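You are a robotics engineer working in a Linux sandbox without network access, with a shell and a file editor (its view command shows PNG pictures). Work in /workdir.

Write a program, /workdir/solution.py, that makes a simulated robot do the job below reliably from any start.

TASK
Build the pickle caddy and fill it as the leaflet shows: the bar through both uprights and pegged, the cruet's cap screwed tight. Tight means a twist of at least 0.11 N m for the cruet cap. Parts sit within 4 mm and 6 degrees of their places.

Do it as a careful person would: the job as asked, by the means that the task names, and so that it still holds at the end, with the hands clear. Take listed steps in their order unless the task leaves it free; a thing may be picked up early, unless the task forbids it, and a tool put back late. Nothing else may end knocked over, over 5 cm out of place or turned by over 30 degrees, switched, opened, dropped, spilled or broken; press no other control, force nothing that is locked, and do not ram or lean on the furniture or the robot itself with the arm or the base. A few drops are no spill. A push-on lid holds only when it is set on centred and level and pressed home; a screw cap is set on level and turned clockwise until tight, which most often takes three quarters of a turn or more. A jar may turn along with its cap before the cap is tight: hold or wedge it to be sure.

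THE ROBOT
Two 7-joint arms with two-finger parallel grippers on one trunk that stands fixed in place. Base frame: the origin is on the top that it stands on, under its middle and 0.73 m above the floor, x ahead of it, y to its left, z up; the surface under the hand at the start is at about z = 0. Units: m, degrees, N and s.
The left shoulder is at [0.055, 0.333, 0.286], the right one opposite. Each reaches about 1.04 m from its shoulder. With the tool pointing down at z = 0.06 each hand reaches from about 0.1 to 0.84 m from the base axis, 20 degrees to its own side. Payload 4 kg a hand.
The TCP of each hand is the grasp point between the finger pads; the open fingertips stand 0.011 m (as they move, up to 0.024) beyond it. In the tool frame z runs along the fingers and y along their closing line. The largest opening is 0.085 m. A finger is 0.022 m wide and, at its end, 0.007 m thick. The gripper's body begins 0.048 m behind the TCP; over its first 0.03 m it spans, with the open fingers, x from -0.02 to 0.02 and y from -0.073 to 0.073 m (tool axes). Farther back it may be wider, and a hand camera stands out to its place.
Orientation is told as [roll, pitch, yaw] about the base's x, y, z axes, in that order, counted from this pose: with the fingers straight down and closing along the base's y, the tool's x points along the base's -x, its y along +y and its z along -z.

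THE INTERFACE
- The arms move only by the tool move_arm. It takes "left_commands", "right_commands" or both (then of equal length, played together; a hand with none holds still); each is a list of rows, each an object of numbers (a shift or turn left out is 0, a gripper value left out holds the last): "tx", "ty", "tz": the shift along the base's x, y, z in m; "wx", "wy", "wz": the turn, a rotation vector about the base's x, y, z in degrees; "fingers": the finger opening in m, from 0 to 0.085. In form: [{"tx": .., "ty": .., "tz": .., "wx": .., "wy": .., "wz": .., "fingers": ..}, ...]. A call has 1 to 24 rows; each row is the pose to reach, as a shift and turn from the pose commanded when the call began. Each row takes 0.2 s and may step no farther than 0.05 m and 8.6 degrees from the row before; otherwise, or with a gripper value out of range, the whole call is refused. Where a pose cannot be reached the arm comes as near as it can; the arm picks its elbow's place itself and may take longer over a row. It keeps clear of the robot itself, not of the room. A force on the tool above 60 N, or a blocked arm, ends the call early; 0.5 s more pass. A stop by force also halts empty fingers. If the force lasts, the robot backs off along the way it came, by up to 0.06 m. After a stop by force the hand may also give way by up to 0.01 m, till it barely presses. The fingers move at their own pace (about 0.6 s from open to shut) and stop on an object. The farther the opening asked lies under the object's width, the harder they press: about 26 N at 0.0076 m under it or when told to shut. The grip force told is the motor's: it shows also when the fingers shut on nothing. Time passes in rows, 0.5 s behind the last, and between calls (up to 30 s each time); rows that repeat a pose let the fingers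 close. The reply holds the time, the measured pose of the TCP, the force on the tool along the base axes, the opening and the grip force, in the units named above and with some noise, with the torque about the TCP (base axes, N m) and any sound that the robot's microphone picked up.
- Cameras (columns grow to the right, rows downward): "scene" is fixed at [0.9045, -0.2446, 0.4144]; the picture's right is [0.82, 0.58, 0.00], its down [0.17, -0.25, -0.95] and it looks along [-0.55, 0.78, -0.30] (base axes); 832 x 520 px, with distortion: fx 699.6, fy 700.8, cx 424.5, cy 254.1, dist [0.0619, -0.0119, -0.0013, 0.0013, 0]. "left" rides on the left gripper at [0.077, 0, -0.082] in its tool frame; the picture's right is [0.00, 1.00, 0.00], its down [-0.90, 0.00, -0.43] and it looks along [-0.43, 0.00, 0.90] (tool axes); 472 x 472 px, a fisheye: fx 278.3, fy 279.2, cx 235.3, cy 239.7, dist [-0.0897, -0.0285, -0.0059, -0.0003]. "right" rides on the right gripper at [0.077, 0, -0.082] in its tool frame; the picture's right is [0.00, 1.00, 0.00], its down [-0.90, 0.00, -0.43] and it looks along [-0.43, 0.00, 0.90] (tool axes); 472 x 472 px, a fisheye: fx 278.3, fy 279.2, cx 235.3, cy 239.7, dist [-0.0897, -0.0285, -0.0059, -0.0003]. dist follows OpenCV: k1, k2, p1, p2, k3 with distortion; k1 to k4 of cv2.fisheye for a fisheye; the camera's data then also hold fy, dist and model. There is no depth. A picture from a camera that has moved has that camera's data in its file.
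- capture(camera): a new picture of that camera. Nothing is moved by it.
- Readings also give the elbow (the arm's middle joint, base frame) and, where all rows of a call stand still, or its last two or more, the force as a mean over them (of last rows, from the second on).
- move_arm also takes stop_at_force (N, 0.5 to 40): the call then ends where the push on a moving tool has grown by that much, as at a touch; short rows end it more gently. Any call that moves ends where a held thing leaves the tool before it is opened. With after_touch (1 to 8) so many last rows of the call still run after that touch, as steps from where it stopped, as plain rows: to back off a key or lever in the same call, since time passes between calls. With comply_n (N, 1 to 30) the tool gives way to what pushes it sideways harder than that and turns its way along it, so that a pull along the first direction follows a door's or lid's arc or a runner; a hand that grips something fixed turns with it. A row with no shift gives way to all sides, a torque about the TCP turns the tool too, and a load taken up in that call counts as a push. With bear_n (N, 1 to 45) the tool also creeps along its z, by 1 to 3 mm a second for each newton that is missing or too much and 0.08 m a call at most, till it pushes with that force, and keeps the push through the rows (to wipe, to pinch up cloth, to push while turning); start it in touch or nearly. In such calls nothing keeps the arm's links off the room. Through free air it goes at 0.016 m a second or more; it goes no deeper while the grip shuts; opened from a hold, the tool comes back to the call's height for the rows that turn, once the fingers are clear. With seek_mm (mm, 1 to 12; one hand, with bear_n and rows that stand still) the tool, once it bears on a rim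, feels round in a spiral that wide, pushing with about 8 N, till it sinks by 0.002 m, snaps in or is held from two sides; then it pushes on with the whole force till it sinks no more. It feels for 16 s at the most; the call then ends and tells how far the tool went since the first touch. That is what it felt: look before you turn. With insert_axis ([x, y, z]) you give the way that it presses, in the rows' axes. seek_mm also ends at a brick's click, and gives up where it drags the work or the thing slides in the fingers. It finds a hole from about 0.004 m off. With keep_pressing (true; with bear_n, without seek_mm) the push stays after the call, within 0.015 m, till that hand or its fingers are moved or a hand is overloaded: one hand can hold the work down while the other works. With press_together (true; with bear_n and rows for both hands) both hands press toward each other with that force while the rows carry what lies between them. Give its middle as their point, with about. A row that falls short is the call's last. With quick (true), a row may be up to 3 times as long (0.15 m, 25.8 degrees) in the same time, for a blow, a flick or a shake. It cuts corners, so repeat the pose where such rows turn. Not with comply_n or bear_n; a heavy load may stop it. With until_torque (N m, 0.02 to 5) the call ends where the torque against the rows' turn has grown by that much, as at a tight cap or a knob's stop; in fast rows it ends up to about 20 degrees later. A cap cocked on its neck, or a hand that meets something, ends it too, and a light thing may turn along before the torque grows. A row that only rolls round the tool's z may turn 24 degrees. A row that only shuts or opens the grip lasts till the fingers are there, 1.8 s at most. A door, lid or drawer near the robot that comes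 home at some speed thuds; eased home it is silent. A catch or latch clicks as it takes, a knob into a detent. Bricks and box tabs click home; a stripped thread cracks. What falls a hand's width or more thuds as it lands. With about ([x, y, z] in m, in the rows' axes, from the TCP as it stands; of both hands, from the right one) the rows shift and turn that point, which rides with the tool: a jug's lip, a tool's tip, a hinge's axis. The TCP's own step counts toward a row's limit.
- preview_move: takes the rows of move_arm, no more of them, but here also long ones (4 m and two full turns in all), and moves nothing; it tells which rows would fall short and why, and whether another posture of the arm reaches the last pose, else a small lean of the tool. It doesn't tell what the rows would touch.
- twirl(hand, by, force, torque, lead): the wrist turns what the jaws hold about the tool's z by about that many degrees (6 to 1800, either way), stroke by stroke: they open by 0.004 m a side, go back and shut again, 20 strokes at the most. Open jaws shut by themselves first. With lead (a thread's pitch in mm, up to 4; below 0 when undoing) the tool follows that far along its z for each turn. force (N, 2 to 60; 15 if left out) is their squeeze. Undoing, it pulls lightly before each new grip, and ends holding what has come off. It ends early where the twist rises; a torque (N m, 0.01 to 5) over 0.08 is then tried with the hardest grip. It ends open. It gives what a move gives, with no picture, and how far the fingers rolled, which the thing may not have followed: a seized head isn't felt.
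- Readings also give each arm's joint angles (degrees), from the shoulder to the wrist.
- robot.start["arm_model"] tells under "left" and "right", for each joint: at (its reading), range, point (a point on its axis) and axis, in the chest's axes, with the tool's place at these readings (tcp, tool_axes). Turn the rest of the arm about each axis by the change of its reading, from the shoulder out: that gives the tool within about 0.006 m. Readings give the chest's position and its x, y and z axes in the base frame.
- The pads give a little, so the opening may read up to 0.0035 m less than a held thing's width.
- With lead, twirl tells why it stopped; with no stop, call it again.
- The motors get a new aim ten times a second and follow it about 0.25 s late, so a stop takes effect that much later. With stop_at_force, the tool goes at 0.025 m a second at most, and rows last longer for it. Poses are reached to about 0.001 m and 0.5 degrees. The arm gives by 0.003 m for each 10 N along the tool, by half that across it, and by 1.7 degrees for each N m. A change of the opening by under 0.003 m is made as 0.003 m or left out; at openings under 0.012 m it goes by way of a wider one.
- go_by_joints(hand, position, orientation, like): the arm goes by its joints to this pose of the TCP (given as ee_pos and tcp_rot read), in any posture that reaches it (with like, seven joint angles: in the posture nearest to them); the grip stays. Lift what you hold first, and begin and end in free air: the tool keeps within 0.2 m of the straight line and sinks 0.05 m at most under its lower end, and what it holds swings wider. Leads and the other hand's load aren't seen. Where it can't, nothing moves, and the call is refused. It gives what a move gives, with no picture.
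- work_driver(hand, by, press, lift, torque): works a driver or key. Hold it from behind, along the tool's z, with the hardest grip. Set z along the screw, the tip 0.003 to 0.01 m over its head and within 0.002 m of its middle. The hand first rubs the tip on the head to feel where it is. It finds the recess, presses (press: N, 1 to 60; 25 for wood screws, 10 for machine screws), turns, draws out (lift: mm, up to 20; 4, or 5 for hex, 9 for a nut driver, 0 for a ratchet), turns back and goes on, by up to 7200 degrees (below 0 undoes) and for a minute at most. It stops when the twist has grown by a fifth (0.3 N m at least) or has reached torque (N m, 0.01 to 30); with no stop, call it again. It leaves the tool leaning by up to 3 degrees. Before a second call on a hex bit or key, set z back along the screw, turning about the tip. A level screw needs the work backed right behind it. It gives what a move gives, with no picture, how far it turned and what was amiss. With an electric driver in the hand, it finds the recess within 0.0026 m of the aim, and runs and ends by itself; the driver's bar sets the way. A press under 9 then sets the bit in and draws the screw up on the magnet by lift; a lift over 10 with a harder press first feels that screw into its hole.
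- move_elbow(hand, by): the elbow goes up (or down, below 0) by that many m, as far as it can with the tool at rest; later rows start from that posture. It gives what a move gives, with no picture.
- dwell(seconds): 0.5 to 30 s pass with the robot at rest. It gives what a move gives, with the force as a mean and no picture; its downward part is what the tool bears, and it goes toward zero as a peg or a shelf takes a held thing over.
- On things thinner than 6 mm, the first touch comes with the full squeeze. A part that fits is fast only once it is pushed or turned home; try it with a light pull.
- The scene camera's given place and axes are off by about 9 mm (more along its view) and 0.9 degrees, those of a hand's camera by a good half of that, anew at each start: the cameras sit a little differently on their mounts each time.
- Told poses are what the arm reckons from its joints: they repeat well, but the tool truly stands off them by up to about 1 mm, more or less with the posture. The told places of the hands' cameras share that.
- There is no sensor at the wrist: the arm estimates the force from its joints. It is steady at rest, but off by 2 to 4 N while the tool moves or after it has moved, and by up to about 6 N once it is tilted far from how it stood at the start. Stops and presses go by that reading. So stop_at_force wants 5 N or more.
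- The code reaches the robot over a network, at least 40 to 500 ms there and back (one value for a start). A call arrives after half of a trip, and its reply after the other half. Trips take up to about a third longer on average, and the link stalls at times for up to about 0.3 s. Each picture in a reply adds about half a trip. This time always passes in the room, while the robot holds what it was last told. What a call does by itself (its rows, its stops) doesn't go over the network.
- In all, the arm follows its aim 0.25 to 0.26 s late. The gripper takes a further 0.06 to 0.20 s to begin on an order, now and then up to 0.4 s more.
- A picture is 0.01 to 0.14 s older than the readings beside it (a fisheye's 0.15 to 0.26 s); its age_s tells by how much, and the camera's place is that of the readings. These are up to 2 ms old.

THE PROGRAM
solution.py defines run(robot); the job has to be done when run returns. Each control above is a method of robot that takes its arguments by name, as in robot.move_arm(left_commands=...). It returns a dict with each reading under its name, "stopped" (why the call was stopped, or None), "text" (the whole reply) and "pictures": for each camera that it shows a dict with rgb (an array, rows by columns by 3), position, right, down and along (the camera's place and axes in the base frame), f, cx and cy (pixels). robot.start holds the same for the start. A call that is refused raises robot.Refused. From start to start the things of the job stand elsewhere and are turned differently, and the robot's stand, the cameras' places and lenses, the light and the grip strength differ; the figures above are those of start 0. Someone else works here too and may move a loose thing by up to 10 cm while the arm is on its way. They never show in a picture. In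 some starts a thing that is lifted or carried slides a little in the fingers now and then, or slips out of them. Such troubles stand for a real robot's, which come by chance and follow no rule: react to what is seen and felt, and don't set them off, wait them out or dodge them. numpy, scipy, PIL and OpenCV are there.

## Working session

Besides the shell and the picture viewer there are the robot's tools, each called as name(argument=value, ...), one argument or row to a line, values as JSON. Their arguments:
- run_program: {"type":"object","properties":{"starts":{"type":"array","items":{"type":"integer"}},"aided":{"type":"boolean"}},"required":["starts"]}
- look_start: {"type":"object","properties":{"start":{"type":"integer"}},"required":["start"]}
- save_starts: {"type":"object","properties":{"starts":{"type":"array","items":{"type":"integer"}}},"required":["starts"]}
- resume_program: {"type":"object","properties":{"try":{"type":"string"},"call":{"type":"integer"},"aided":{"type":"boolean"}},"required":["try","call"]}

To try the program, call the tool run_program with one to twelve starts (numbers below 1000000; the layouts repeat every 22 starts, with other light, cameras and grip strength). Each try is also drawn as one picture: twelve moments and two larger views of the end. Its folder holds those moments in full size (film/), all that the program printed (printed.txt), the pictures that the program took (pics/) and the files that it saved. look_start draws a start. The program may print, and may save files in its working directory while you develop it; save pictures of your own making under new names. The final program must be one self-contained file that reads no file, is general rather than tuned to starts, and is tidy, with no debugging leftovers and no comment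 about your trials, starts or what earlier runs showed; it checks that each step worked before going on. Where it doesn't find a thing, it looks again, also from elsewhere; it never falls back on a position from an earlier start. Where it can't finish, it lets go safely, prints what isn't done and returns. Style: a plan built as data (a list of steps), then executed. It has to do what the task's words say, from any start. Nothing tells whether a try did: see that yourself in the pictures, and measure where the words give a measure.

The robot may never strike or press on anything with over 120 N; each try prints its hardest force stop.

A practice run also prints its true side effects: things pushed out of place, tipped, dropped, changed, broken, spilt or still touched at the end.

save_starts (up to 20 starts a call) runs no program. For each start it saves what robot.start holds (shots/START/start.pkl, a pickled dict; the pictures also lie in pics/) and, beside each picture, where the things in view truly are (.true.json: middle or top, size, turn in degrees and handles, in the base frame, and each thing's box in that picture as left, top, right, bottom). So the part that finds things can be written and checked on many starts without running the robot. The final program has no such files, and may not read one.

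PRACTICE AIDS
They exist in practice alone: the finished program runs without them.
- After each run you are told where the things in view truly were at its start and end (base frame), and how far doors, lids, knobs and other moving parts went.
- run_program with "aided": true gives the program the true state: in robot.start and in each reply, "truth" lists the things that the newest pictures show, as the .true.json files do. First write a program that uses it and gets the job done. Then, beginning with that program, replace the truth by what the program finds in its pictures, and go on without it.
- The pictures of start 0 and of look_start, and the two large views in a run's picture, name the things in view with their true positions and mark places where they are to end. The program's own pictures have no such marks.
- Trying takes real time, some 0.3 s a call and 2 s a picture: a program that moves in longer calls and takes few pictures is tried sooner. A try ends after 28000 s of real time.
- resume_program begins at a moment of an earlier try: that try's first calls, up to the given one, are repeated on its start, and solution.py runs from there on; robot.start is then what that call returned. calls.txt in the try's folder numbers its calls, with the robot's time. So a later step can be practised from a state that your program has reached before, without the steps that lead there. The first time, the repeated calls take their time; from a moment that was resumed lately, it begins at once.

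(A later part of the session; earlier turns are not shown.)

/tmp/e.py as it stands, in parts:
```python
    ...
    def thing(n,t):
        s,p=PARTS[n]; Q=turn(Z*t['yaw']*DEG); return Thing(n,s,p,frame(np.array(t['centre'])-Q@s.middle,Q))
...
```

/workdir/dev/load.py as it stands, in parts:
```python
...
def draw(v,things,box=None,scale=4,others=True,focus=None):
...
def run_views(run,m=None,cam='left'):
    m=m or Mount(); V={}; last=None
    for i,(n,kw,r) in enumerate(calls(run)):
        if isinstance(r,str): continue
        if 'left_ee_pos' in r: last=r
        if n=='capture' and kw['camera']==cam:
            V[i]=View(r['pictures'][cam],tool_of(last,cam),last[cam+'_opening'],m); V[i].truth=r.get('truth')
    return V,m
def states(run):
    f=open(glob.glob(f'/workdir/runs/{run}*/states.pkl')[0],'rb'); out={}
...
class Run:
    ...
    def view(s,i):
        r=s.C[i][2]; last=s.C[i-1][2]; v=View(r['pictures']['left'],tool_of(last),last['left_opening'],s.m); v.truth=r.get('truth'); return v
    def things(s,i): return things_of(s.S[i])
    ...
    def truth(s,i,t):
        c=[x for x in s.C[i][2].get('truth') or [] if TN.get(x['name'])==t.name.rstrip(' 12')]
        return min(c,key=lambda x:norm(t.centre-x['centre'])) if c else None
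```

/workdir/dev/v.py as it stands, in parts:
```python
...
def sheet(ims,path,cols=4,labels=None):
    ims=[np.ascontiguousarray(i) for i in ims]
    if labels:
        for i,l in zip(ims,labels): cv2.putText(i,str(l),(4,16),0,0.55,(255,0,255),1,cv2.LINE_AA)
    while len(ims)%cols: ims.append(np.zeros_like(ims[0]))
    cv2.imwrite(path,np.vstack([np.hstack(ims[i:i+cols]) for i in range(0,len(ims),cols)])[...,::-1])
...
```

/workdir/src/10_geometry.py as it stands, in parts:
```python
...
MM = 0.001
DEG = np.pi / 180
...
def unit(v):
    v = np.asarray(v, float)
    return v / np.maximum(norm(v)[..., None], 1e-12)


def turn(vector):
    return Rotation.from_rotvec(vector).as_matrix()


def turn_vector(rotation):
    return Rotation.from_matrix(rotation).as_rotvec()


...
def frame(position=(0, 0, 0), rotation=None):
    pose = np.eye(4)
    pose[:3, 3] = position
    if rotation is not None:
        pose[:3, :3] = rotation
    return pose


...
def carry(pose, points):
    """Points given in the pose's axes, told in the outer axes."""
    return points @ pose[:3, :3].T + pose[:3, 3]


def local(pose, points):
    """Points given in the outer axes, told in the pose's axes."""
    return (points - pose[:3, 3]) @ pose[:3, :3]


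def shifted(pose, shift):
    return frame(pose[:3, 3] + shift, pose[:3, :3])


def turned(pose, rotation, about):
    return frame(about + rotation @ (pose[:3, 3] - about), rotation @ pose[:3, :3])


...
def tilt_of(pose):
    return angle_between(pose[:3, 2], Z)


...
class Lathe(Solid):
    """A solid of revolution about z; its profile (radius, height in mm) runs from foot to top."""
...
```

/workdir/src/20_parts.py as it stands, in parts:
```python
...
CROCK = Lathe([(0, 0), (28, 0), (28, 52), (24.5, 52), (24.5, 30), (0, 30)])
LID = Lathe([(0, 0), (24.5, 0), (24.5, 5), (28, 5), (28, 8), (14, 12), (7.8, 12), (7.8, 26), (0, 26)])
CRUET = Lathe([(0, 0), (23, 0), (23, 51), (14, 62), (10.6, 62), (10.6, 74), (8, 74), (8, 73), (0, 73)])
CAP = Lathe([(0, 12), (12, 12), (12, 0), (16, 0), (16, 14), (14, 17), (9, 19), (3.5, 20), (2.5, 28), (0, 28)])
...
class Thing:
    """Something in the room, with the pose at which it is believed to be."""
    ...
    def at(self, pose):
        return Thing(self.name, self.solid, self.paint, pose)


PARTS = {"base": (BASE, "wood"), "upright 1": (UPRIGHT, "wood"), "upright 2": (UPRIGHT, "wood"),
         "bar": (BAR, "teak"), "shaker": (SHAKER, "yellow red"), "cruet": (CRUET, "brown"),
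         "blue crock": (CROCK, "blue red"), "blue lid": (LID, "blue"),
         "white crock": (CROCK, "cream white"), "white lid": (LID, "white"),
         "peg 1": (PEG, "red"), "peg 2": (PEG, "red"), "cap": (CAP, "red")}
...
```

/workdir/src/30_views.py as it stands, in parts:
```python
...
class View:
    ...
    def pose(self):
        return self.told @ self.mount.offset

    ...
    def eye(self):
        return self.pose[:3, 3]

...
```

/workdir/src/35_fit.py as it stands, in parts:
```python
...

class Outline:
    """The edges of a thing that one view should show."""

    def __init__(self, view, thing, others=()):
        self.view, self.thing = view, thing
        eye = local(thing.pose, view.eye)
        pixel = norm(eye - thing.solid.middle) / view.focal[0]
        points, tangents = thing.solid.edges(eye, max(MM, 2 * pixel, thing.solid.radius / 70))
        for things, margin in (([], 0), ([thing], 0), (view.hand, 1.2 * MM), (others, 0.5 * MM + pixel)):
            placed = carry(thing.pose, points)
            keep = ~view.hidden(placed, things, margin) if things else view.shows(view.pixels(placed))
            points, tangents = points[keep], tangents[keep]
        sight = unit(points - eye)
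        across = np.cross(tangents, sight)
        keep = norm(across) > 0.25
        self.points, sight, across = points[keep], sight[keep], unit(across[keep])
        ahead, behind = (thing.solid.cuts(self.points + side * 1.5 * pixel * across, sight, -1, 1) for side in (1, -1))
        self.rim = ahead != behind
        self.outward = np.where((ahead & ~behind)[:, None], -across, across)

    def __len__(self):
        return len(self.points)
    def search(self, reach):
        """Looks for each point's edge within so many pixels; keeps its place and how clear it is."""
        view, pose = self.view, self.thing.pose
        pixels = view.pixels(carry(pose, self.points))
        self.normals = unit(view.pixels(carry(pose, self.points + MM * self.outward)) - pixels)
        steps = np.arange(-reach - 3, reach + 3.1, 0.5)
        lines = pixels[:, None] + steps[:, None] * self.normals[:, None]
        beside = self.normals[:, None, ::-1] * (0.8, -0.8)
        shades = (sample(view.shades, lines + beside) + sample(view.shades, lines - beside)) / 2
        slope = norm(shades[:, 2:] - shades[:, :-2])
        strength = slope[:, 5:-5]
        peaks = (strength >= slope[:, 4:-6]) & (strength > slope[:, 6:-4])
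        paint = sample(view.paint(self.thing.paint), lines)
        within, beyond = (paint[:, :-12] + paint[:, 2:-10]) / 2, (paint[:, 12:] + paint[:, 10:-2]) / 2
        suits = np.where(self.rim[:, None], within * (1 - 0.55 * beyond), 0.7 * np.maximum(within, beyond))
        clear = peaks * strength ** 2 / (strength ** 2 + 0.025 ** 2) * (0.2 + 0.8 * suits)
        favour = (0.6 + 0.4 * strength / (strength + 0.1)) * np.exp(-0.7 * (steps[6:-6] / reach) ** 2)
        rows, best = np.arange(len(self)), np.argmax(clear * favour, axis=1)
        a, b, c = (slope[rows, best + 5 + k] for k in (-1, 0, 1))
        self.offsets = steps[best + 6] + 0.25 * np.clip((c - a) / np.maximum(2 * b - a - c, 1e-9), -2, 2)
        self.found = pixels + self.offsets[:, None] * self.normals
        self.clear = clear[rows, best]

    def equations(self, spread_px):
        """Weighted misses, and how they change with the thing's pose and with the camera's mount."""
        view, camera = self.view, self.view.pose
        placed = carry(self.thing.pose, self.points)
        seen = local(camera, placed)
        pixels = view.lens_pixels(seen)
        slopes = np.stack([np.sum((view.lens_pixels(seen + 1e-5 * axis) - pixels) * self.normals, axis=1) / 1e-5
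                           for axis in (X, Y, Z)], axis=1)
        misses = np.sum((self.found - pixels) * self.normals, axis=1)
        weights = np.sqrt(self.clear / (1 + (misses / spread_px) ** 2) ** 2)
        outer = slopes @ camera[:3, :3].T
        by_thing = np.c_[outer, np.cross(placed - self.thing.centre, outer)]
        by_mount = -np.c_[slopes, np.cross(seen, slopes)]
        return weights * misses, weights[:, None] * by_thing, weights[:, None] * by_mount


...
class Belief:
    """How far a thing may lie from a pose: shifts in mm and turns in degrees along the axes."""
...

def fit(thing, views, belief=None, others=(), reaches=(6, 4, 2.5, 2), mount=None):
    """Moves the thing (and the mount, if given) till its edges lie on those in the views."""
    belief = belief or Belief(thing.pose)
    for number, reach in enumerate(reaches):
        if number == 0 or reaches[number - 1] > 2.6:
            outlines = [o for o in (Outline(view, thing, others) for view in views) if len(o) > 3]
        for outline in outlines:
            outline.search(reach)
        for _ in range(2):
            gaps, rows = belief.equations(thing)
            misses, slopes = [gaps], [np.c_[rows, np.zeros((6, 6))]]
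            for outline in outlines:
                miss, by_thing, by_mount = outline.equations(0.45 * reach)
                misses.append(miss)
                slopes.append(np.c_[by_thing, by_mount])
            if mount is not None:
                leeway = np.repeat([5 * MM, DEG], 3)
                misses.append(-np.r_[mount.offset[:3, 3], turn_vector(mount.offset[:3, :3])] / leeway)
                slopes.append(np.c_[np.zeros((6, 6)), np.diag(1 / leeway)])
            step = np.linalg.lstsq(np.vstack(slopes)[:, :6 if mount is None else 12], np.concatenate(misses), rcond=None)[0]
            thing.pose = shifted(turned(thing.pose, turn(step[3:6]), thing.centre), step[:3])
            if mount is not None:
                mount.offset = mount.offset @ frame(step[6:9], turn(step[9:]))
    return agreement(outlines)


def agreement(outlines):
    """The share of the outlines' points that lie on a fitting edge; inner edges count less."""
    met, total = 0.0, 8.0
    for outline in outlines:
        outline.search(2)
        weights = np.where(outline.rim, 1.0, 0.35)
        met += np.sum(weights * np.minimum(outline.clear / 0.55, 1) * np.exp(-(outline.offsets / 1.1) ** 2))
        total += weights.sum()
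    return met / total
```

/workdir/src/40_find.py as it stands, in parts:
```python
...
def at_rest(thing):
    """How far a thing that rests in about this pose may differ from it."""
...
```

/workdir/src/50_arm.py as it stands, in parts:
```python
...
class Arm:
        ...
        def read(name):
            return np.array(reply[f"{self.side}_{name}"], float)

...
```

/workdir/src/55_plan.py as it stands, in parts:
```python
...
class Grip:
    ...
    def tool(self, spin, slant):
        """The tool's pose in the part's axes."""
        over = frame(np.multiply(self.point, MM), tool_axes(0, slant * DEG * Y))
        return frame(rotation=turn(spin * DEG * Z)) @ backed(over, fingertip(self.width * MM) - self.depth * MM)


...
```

View /workdir/pics/a.png

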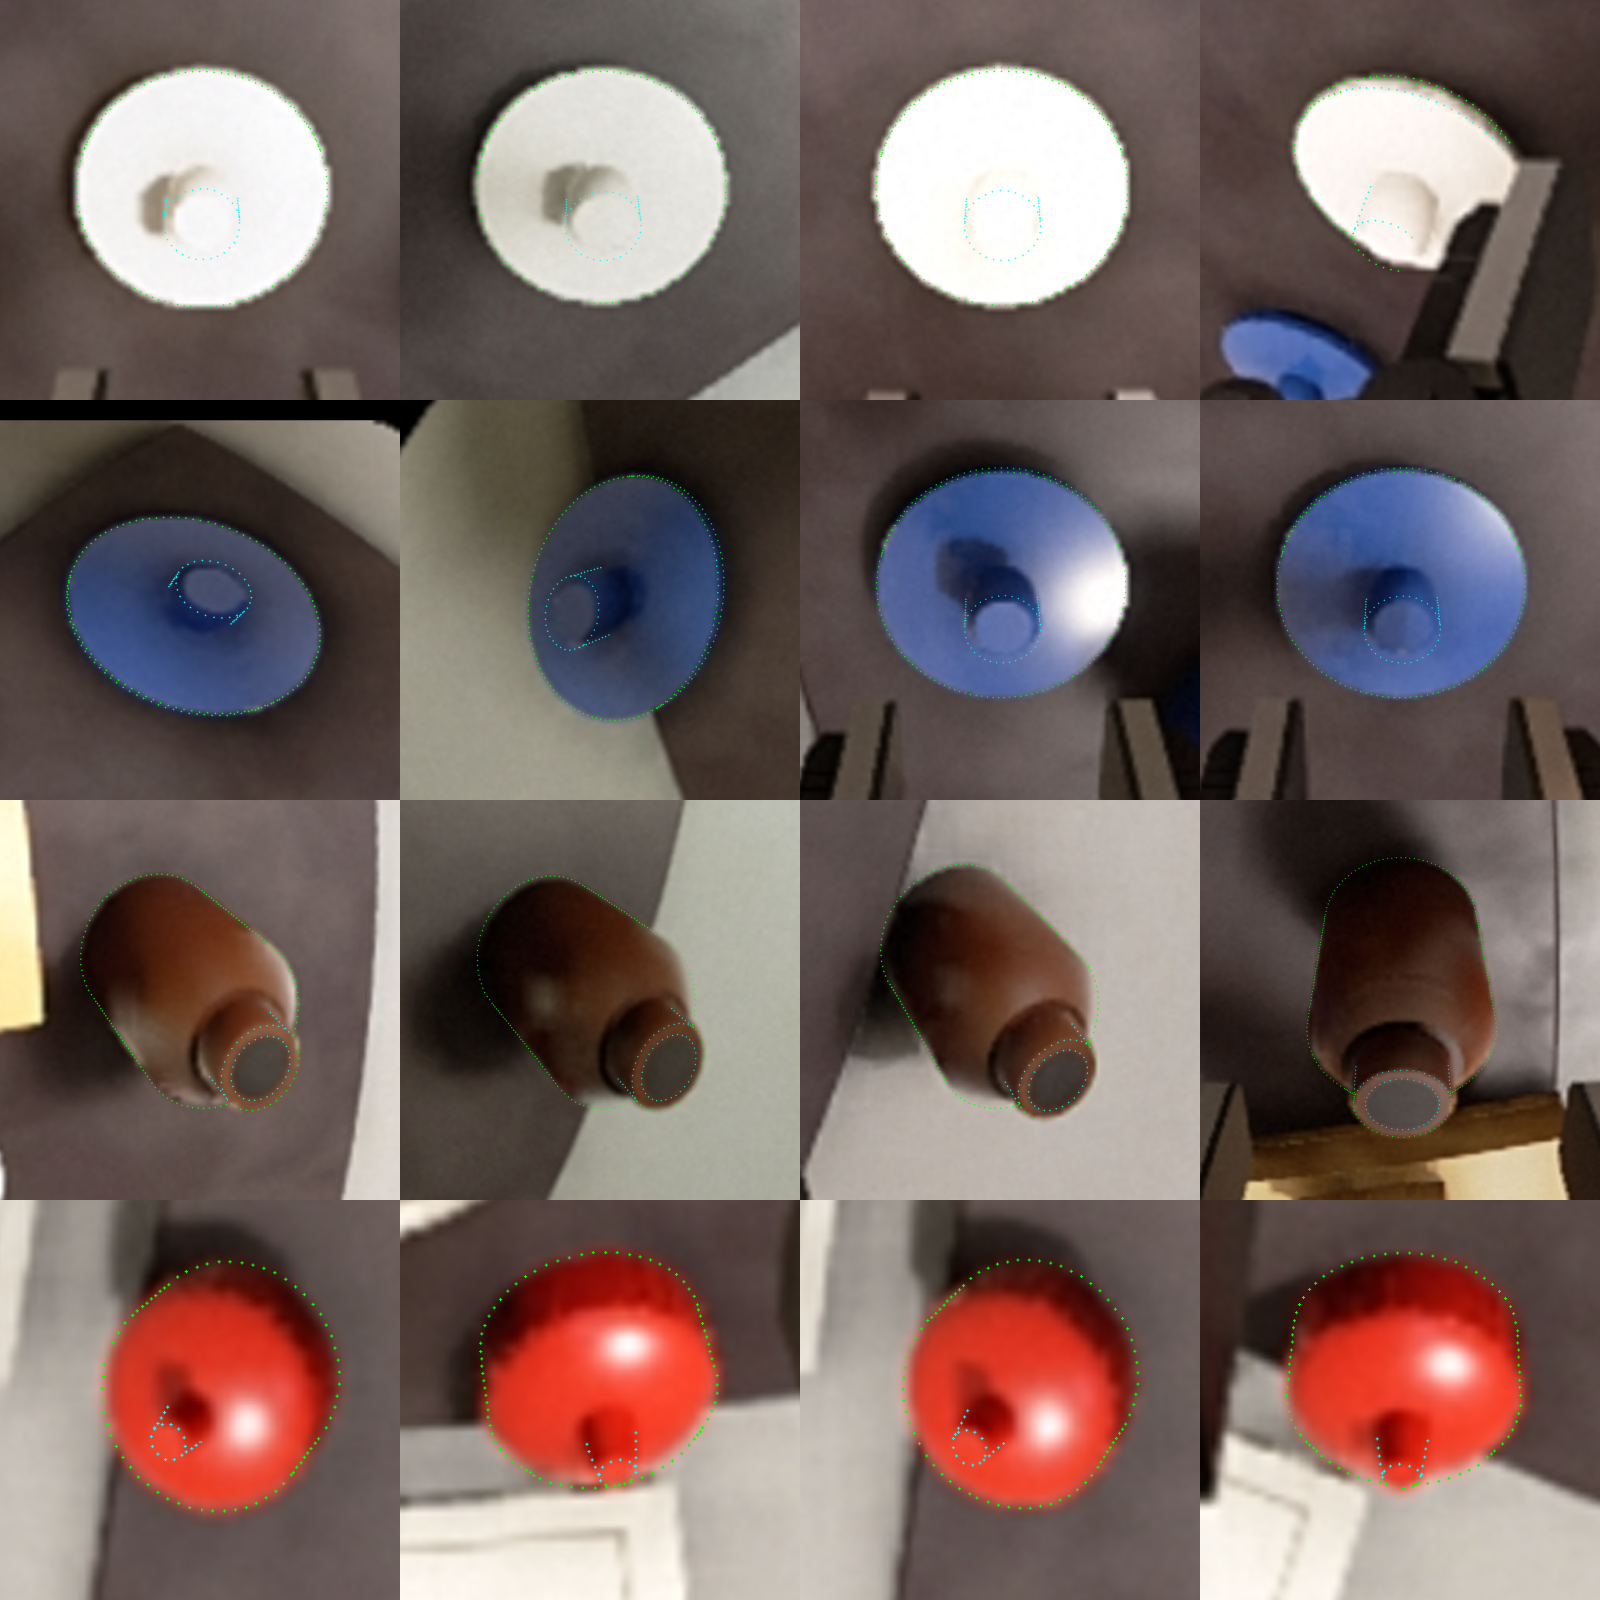

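```bash
cd /workdir && python3 - <<'E'
import re
p='src/35_fit.py'; s=open(p).read()
s=s.replace('''        self.outward = np.where((ahead & ~behind)[:, None], -across, across)
''','''        self.outward = np.where((ahead & ~behind)[:, None], -across, across)
        self.swell = 0.0
''')
s=s.replace('''        pixels = view.pixels(carry(pose, self.points))
        self.normals = unit(view.pixels(carry(pose, self.points + MM * self.outward)) - pixels)
''','''        pixels = view.pixels(carry(pose, self.points))
        self.normals = unit(view.pixels(carry(pose, self.points + MM * self.outward)) - pixels)
        pixels = pixels + self.swell * self.rim[:, None] * self.normals
''')
s=s.replace('''        """Weighted misses, and how they change with the thing's pose and with the camera's mount."""''','''        """Weighted misses, and how they change with the thing's pose, its rim's swell and the camera's mount."""''')
s=s.replace('''        misses = np.sum((self.found - pixels) * self.normals, axis=1)
''','''        misses = np.sum((self.found - pixels) * self.normals, axis=1) - self.swell * self.rim
''')
s=s.replace('''        by_thing = np.c_[outer, np.cross(placed - self.thing.centre, outer)]
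        by_mount = -np.c_[slopes, np.cross(seen, slopes)]
        return weights * misses, weights[:, None] * by_thing, weights[:, None] * by_mount
''','''        changes = np.c_[outer, np.cross(placed - self.thing.centre, outer), self.rim, -slopes, -np.cross(seen, slopes)]
        return weights * misses, weights[:, None] * changes
''')
a=s.index('def fit('); b=s.index('def agreement')
s=s[:a]+'''def fit(thing, views, belief=None, others=(), reaches=(6, 4, 2.5, 2), mount=None):
    """Moves the thing (and the mount, if given) till its edges lie on those in the views.

    Glare makes a bright thing look a little larger than it is, so its rim may swell or shrink.
    """
    belief, swell = belief or Belief(thing.pose), 0.0
    for number, reach in enumerate(reaches):
        if number == 0 or reaches[number - 1] > 2.6:
            outlines = [o for o in (Outline(view, thing, others) for view in views) if len(o) > 3]
        for outline in outlines:
            outline.swell = swell
            outline.search(reach)
        for _ in range(2):
            gaps, rows = belief.equations(thing)
            equations = [(gaps, np.c_[rows, np.zeros((6, 7))]), ([-swell * reach], reach * np.eye(13)[6:7])]
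            equations += [outline.equations(0.45 * reach) for outline in outlines]
            if mount is not None:
                leeway = np.repeat([5 * MM, DEG], 3)
                equations.append((-np.r_[mount.offset[:3, 3], turn_vector(mount.offset[:3, :3])] / leeway,
                                  np.eye(13)[7:] / leeway[:, None]))
            misses, changes = (np.concatenate(part) for part in zip(*equations))
            step = np.linalg.lstsq(changes[:, :7 if mount is None else 13], misses, rcond=None)[0]
            thing.pose = shifted(turned(thing.pose, turn(step[3:6]), thing.centre), step[:3])
            swell = float(np.clip(swell + step[6], -MOST_SWELL, MOST_SWELL))
            for outline in outlines:
                outline.swell = swell
            if mount is not None:
                mount.offset = mount.offset @ frame(step[7:10], turn(step[10:]))
    fit.swell = swell
    return agreement(outlines)


'''+s[b:]
s=s.replace('''class Outline:''','''MOST_SWELL = 0.8


class Outline:''').replace("pictures\n\nMOST","pictures\n\nMOST")
open(p,'w').write(s)
E
cat > /tmp/b.py <<'E'
exec(open('/workdir/dev/load.py').read())
np.set_printoptions(suppress=True,linewidth=200,precision=2)
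acc=pickle.load(open('/tmp/acc.pkl','rb')); RR={}
def data(k,n):
    a=acc[k]; out=[]
    for run,i,p in [a[j] for j in np.linspace(0,len(a)-1,n).astype(int)]:
        R=RR.get(run) or RR.setdefault(run,Run(run)); out.append((k,R.view(i),p,[o for o in R.things(i).values() if o.name!=k]))
    return out
def score(prof,D):
    s=Lathe(prof); r=[];w=[]
    for k,v,p,oth in D:
        t=Thing(k,s,PARTS[k][1],p); r.append(fit(t,[v],Belief(p,(3,3,0.01),(0.01,0.01,10)),oth,(3,2))); w.append(fit.swell)
    return np.mean(r),np.mean(w)
def opt(make,x,D,steps=(1,0.5)):
    x=np.array(x,float); best=score(make(*x),D); print('start',best)
    for st in steps:
        for j in range(len(x)):
            for sg in(1,-1):
                while True:
                    y=x.copy(); y[j]+=sg*st; s=score(make(*y),D)
                    if s[0]>best[0]+0.001: x,best=y,s
                    else: break
        print(x,best,flush=True)
if sys.argv[1]=='lid':
    D=data('white lid',7)+data('blue lid',12)
    opt(lambda z1,z2,r3,z3,r4,z5,r5:[(0,0),(24.5,0),(24.5,z1),(28,z1),(28,z2),(r3,z3),(r4,z3+0.01),(7.8,z5),(r5,26),(0,26)],(5.5,8.5,14,12,6.5,22,6.2),D)
else:
    D=data('cruet',16)
    opt(lambda z1,r2,z2,r3,r4,r0:[(0,0),(r0,0),(23,2),(23,z1),(r2,z2),(r3,z2+0.01),(r3,74),(r4,74),(r4,73),(0,73)],(50,14,60,10.6,8,22.5),D)
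E
(python3 /tmp/b.py lid > /tmp/b1.txt 2>&1 &  python3 /tmp/b.py cruet > /tmp/b2.txt 2>&1; wait); cat /tmp/b1.txt /tmp/b2.txt
```

```text
<string>:158: RuntimeWarning: invalid value encountered in divide
<string>:149: RuntimeWarning: divide by zero encountered in scalar divide
start (np.float64(0.7681980871293386), np.float64(0.024654543523513754))
[ 7.5  8.5 14.  12.   8.5 22.   6.2] (np.float64(0.8199911655752101), np.float64(0.1223343914325246))
[ 7.5  8.5 14.  12.   8.5 22.   6.2] (np.float64(0.8199911655752101), np.float64(0.1223343914325246))
start (np.float64(0.6577215274444251), np.float64(-0.1953274177626591))
[50.  14.  60.  10.6  8.  22.5] (np.float64(0.6577215274444251), np.float64(-0.1953274177626591))
[50.  14.  60.  10.6  8.  22.5] (np.float64(0.6577215274444251), np.float64(-0.1953274177626591))
```

```bash
cd /workdir && python3 - <<'E'
p='src/20_parts.py'; s=open(p).read()
s=s.replace("LID = Lathe([(0, 0), (24.5, 0), (24.5, 5), (28, 5), (28, 8), (14, 12), (7.8, 12), (7.8, 26), (0, 26)])","LID = Lathe([(0, 0), (24.5, 0), (24.5, 6), (28, 7.3), (28, 8.5), (14, 12), (7.8, 12), (7.8, 22), (6.2, 26), (0, 26)])")
s=s.replace("(23, 51), (14, 62), (10.6, 62)","(23, 50), (14, 60), (10.6, 60)")
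open(p,'w').write(s)
E
cat > /tmp/c.py <<'E'
exec(open('/workdir/dev/load.py').read())
np.set_printoptions(suppress=True,linewidth=200,precision=1)
ims=[]
for run in ('017_start8','017_start20','017_start12','017_start4'):
    R=Run(run)
    caps=[i for i in R.caps if R.S[i]['load'] and 'upright' in R.S[i]['load']]
    for i in caps:
        v=R.view(i); T=R.things(i); t=T[R.S[i]['load']]; oth=[o for o in T.values() if o is not t]
        p0=v.tool@R.S[i]['in_hand']; t.pose=p0
        b=T['base']; fit(b,[v],at_rest(b),[o for o in T.values() if o is not b]); tb=R.truth(i,b)
        tr=R.truth(i,t); c=np.array(tr['centre'])+(b.centre-tb['centre'])
        print(run,i,'true centre in tool',local(v.tool,c)[:3]*1000,'T',tr['tilt'],'prior',local(v.tool,t.centre)*1000)
        pinch=carry(p0,np.array([0,0,.135]))
        res=[]
        for sw in (-2,0,2):
            u=t.at(turned(p0,turn(sw*DEG*v.tool[:3,1]),pinch)); sc=fit(u,[v],Belief(u.pose,(3,1,1),(0.03,3,0.1),v.tool[:3,:3]),oth,(5,3,2,2))
            res.append((sc,u))
            print('     sw',sw,'sc %.2f swell %.2f'%(sc,fit.swell),local(v.tool,u.centre)*1000,'bottom',local(v.tool,u.pose[:3,3])*1000,'tilt %.1f'%(tilt_of(u.pose)/DEG))
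        u=max(res,key=lambda r:r[0])[1]
        im=draw(v,[u],None,2); ims.append(im[320:800,380:580])
sheet(ims,'pics/a.png',7)
E
python3 /tmp/c.py
```

```text
017_start8 50 true centre in tool [ 1.3 -0.6 72.2] T 1 prior [-0.5  0.6 72.5]
     sw -2 sc 0.55 swell -0.10 [-4.6  0.7 72.2] bottom [ -6.7   1.2 145.2] tilt 1.8
     sw 0 sc 0.48 swell -0.38 [ 0.   0.5 72.7] bottom [  1.9   1.1 145.7] tilt 1.5
     sw 2 sc 0.48 swell -0.29 [ 0.   0.4 72.8] bottom [  1.8   1.  145.7] tilt 1.5
017_start8 55 true centre in tool [ 0.6 -0.4 72.6] T 2 prior [-2.3  0.5 72.5]
     sw -2 sc 0.60 swell 0.02 [-5.7  0.6 71.9] bottom [ -9.1   1.2 144.8] tilt 2.4
     sw 0 sc 0.54 swell -0.35 [ 0.1  0.4 72.9] bottom [  2.    1.  145.9] tilt 1.8
     sw 2 sc 0.53 swell -0.25 [ 0.1  0.4 72.9] bottom [  2.    0.9 145.9] tilt 1.8
017_start8 181 true centre in tool [-3.6  0.4 72.1] T 2 prior [-1.5 -0.7 71.6]
     sw -2 sc 0.87 swell -0.30 [-2.9  0.5 71.9] bottom [ -4.1   0.5 144.9] tilt 1.1
     sw 0 sc 0.87 swell -0.30 [-2.9  0.5 71.8] bottom [ -4.    0.5 144.8] tilt 1.1
     sw 2 sc 0.81 swell -0.55 [-0.5  0.5 71.5] bottom [  0.2   0.5 144.5] tilt 0.4
017_start8 186 true centre in tool [-5.   0.7 71.2] T 1 prior [-2.2  0.5 71.7]
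     sw -2 sc 0.88 swell -0.26 [-4.3  0.3 71.8] bottom [ -6.9   0.3 144.7] tilt 1.2
     sw 0 sc 0.88 swell -0.27 [-4.3  0.3 71.7] bottom [ -6.8   0.3 144.7] tilt 1.2
     sw 2 sc 0.86 swell -0.37 [-3.5  0.3 71.3] bottom [ -5.5   0.3 144.3] tilt 0.8
017_start20 50 true centre in tool [-0.3  0.8 72.6] T 1 prior [-0.2  0.3 72.1]
     sw -2 sc 0.60 swell -0.22 [-2.8  0.5 72.6] bottom [ -4.    0.5 145.6] tilt 1.0
     sw 0 sc 0.60 swell -0.56 [ 0.1  0.6 71.9] bottom [  0.9   0.7 144.9] tilt 0.7
     sw 2 sc 0.60 swell -0.58 [ 0.1  0.6 71.9] bottom [  1.    0.7 144.9] tilt 0.7
017_start20 55 true centre in tool [-0.3  2.  71.6] T 1 prior [-1.3  0.7 72.1]
     sw -2 sc 0.61 swell -0.26 [-3.4  0.8 72.8] bottom [ -4.7   0.8 145.8] tilt 0.7
     sw 0 sc 0.60 swell -0.71 [-0.1  0.9 71.9] bottom [  0.7   1.  144.9] tilt 1.1
     sw 2 sc 0.60 swell -0.72 [-0.   0.9 71.8] bottom [  0.8   1.  144.8] tilt 1.1
017_start20 80 true centre in tool [ 1.2  0.3 70.8] T 1 prior [ 0.4  0.3 71.2]
     sw -2 sc 0.58 swell 0.10 [-1.9  0.4 70.9] bottom [ -3.8   0.4 143.9] tilt 1.2
     sw 0 sc 0.59 swell -0.28 [ 0.9  0.5 71.5] bottom [  1.6   0.5 144.5] tilt 0.8
     sw 2 sc 0.59 swell -0.31 [ 1.   0.5 71.4] bottom [  1.7   0.5 144.4] tilt 0.8
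017_start12 50 true centre in tool [-2.6 -0.4 72.1] T 2 prior [ 0.1  0.1 71.6]
     sw -2 sc 0.77 swell -0.30 [-2.4  0.2 72. ] bottom [ -5.    0.1 144.9] tilt 2.2
     sw 0 sc 0.78 swell -0.47 [-1.   0.1 71.5] bottom [ -1.9   0.  144.5] tilt 0.9
     sw 2 sc 0.77 swell -0.49 [-0.9  0.1 71.4] bottom [ -1.7   0.  144.4] tilt 0.9
017_start12 73 true centre in tool [ 0.5  0.6 71.9] T 0 prior [-0.4  0.2 71.8]
     sw -2 sc 0.58 swell -0.15 [-0.2  0.2 72.4] bottom [ -0.2   0.4 145.4] tilt 0.4
     sw 0 sc 0.58 swell -0.17 [-0.1  0.2 72.3] bottom [  0.    0.4 145.3] tilt 0.4
     sw 2 sc 0.56 swell -0.30 [ 1.1  0.1 71.7] bottom [  1.9   0.4 144.7] tilt 0.8
017_start4 50 true centre in tool [ 0.3  0.2 72.7] T 1 prior [ 0.5  0.7 71.9]
     sw -2 sc 0.67 swell 0.12 [-3.6  0.4 72.1] bottom [ -6.1   0.3 145. ] tilt 1.8
     sw 0 sc 0.63 swell -0.21 [-0.2  0.3 72.5] bottom [  0.3   0.2 145.5] tilt 0.6
     sw 2 sc 0.62 swell -0.23 [-0.1  0.3 72.4] bottom [  0.4   0.2 145.4] tilt 0.7
017_start4 55 true centre in tool [-0.   0.3 73.3] T 0 prior [-0.2  0.3 71.9]
     sw -2 sc 0.77 swell -0.16 [-3.5  0.5 71.8] bottom [ -6.1   0.4 144.7] tilt 2.0
     sw 0 sc 0.76 swell -0.42 [-0.1  0.4 72.3] bottom [  0.4   0.3 145.3] tilt 0.5
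     sw 2 sc 0.75 swell -0.44 [ 0.1  0.4 72.1] bottom [  0.6   0.3 145.1] tilt 0.5
017_start4 78 true centre in tool [-1.7  1.3 72.6] T 2 prior [ 0.3 -0.  71.6]
     sw -2 sc 0.67 swell -0.31 [-1.9  0.9 72.1] bottom [ -3.7   1.2 145.1] tilt 1.6
     sw 0 sc 0.67 swell -0.32 [-1.9  0.9 72.1] bottom [ -3.6   1.2 145. ] tilt 1.6
     sw 2 sc 0.61 swell -0.46 [-0.3  0.9 71.3] bottom [ -1.    1.1 144.3] tilt 0.8
```

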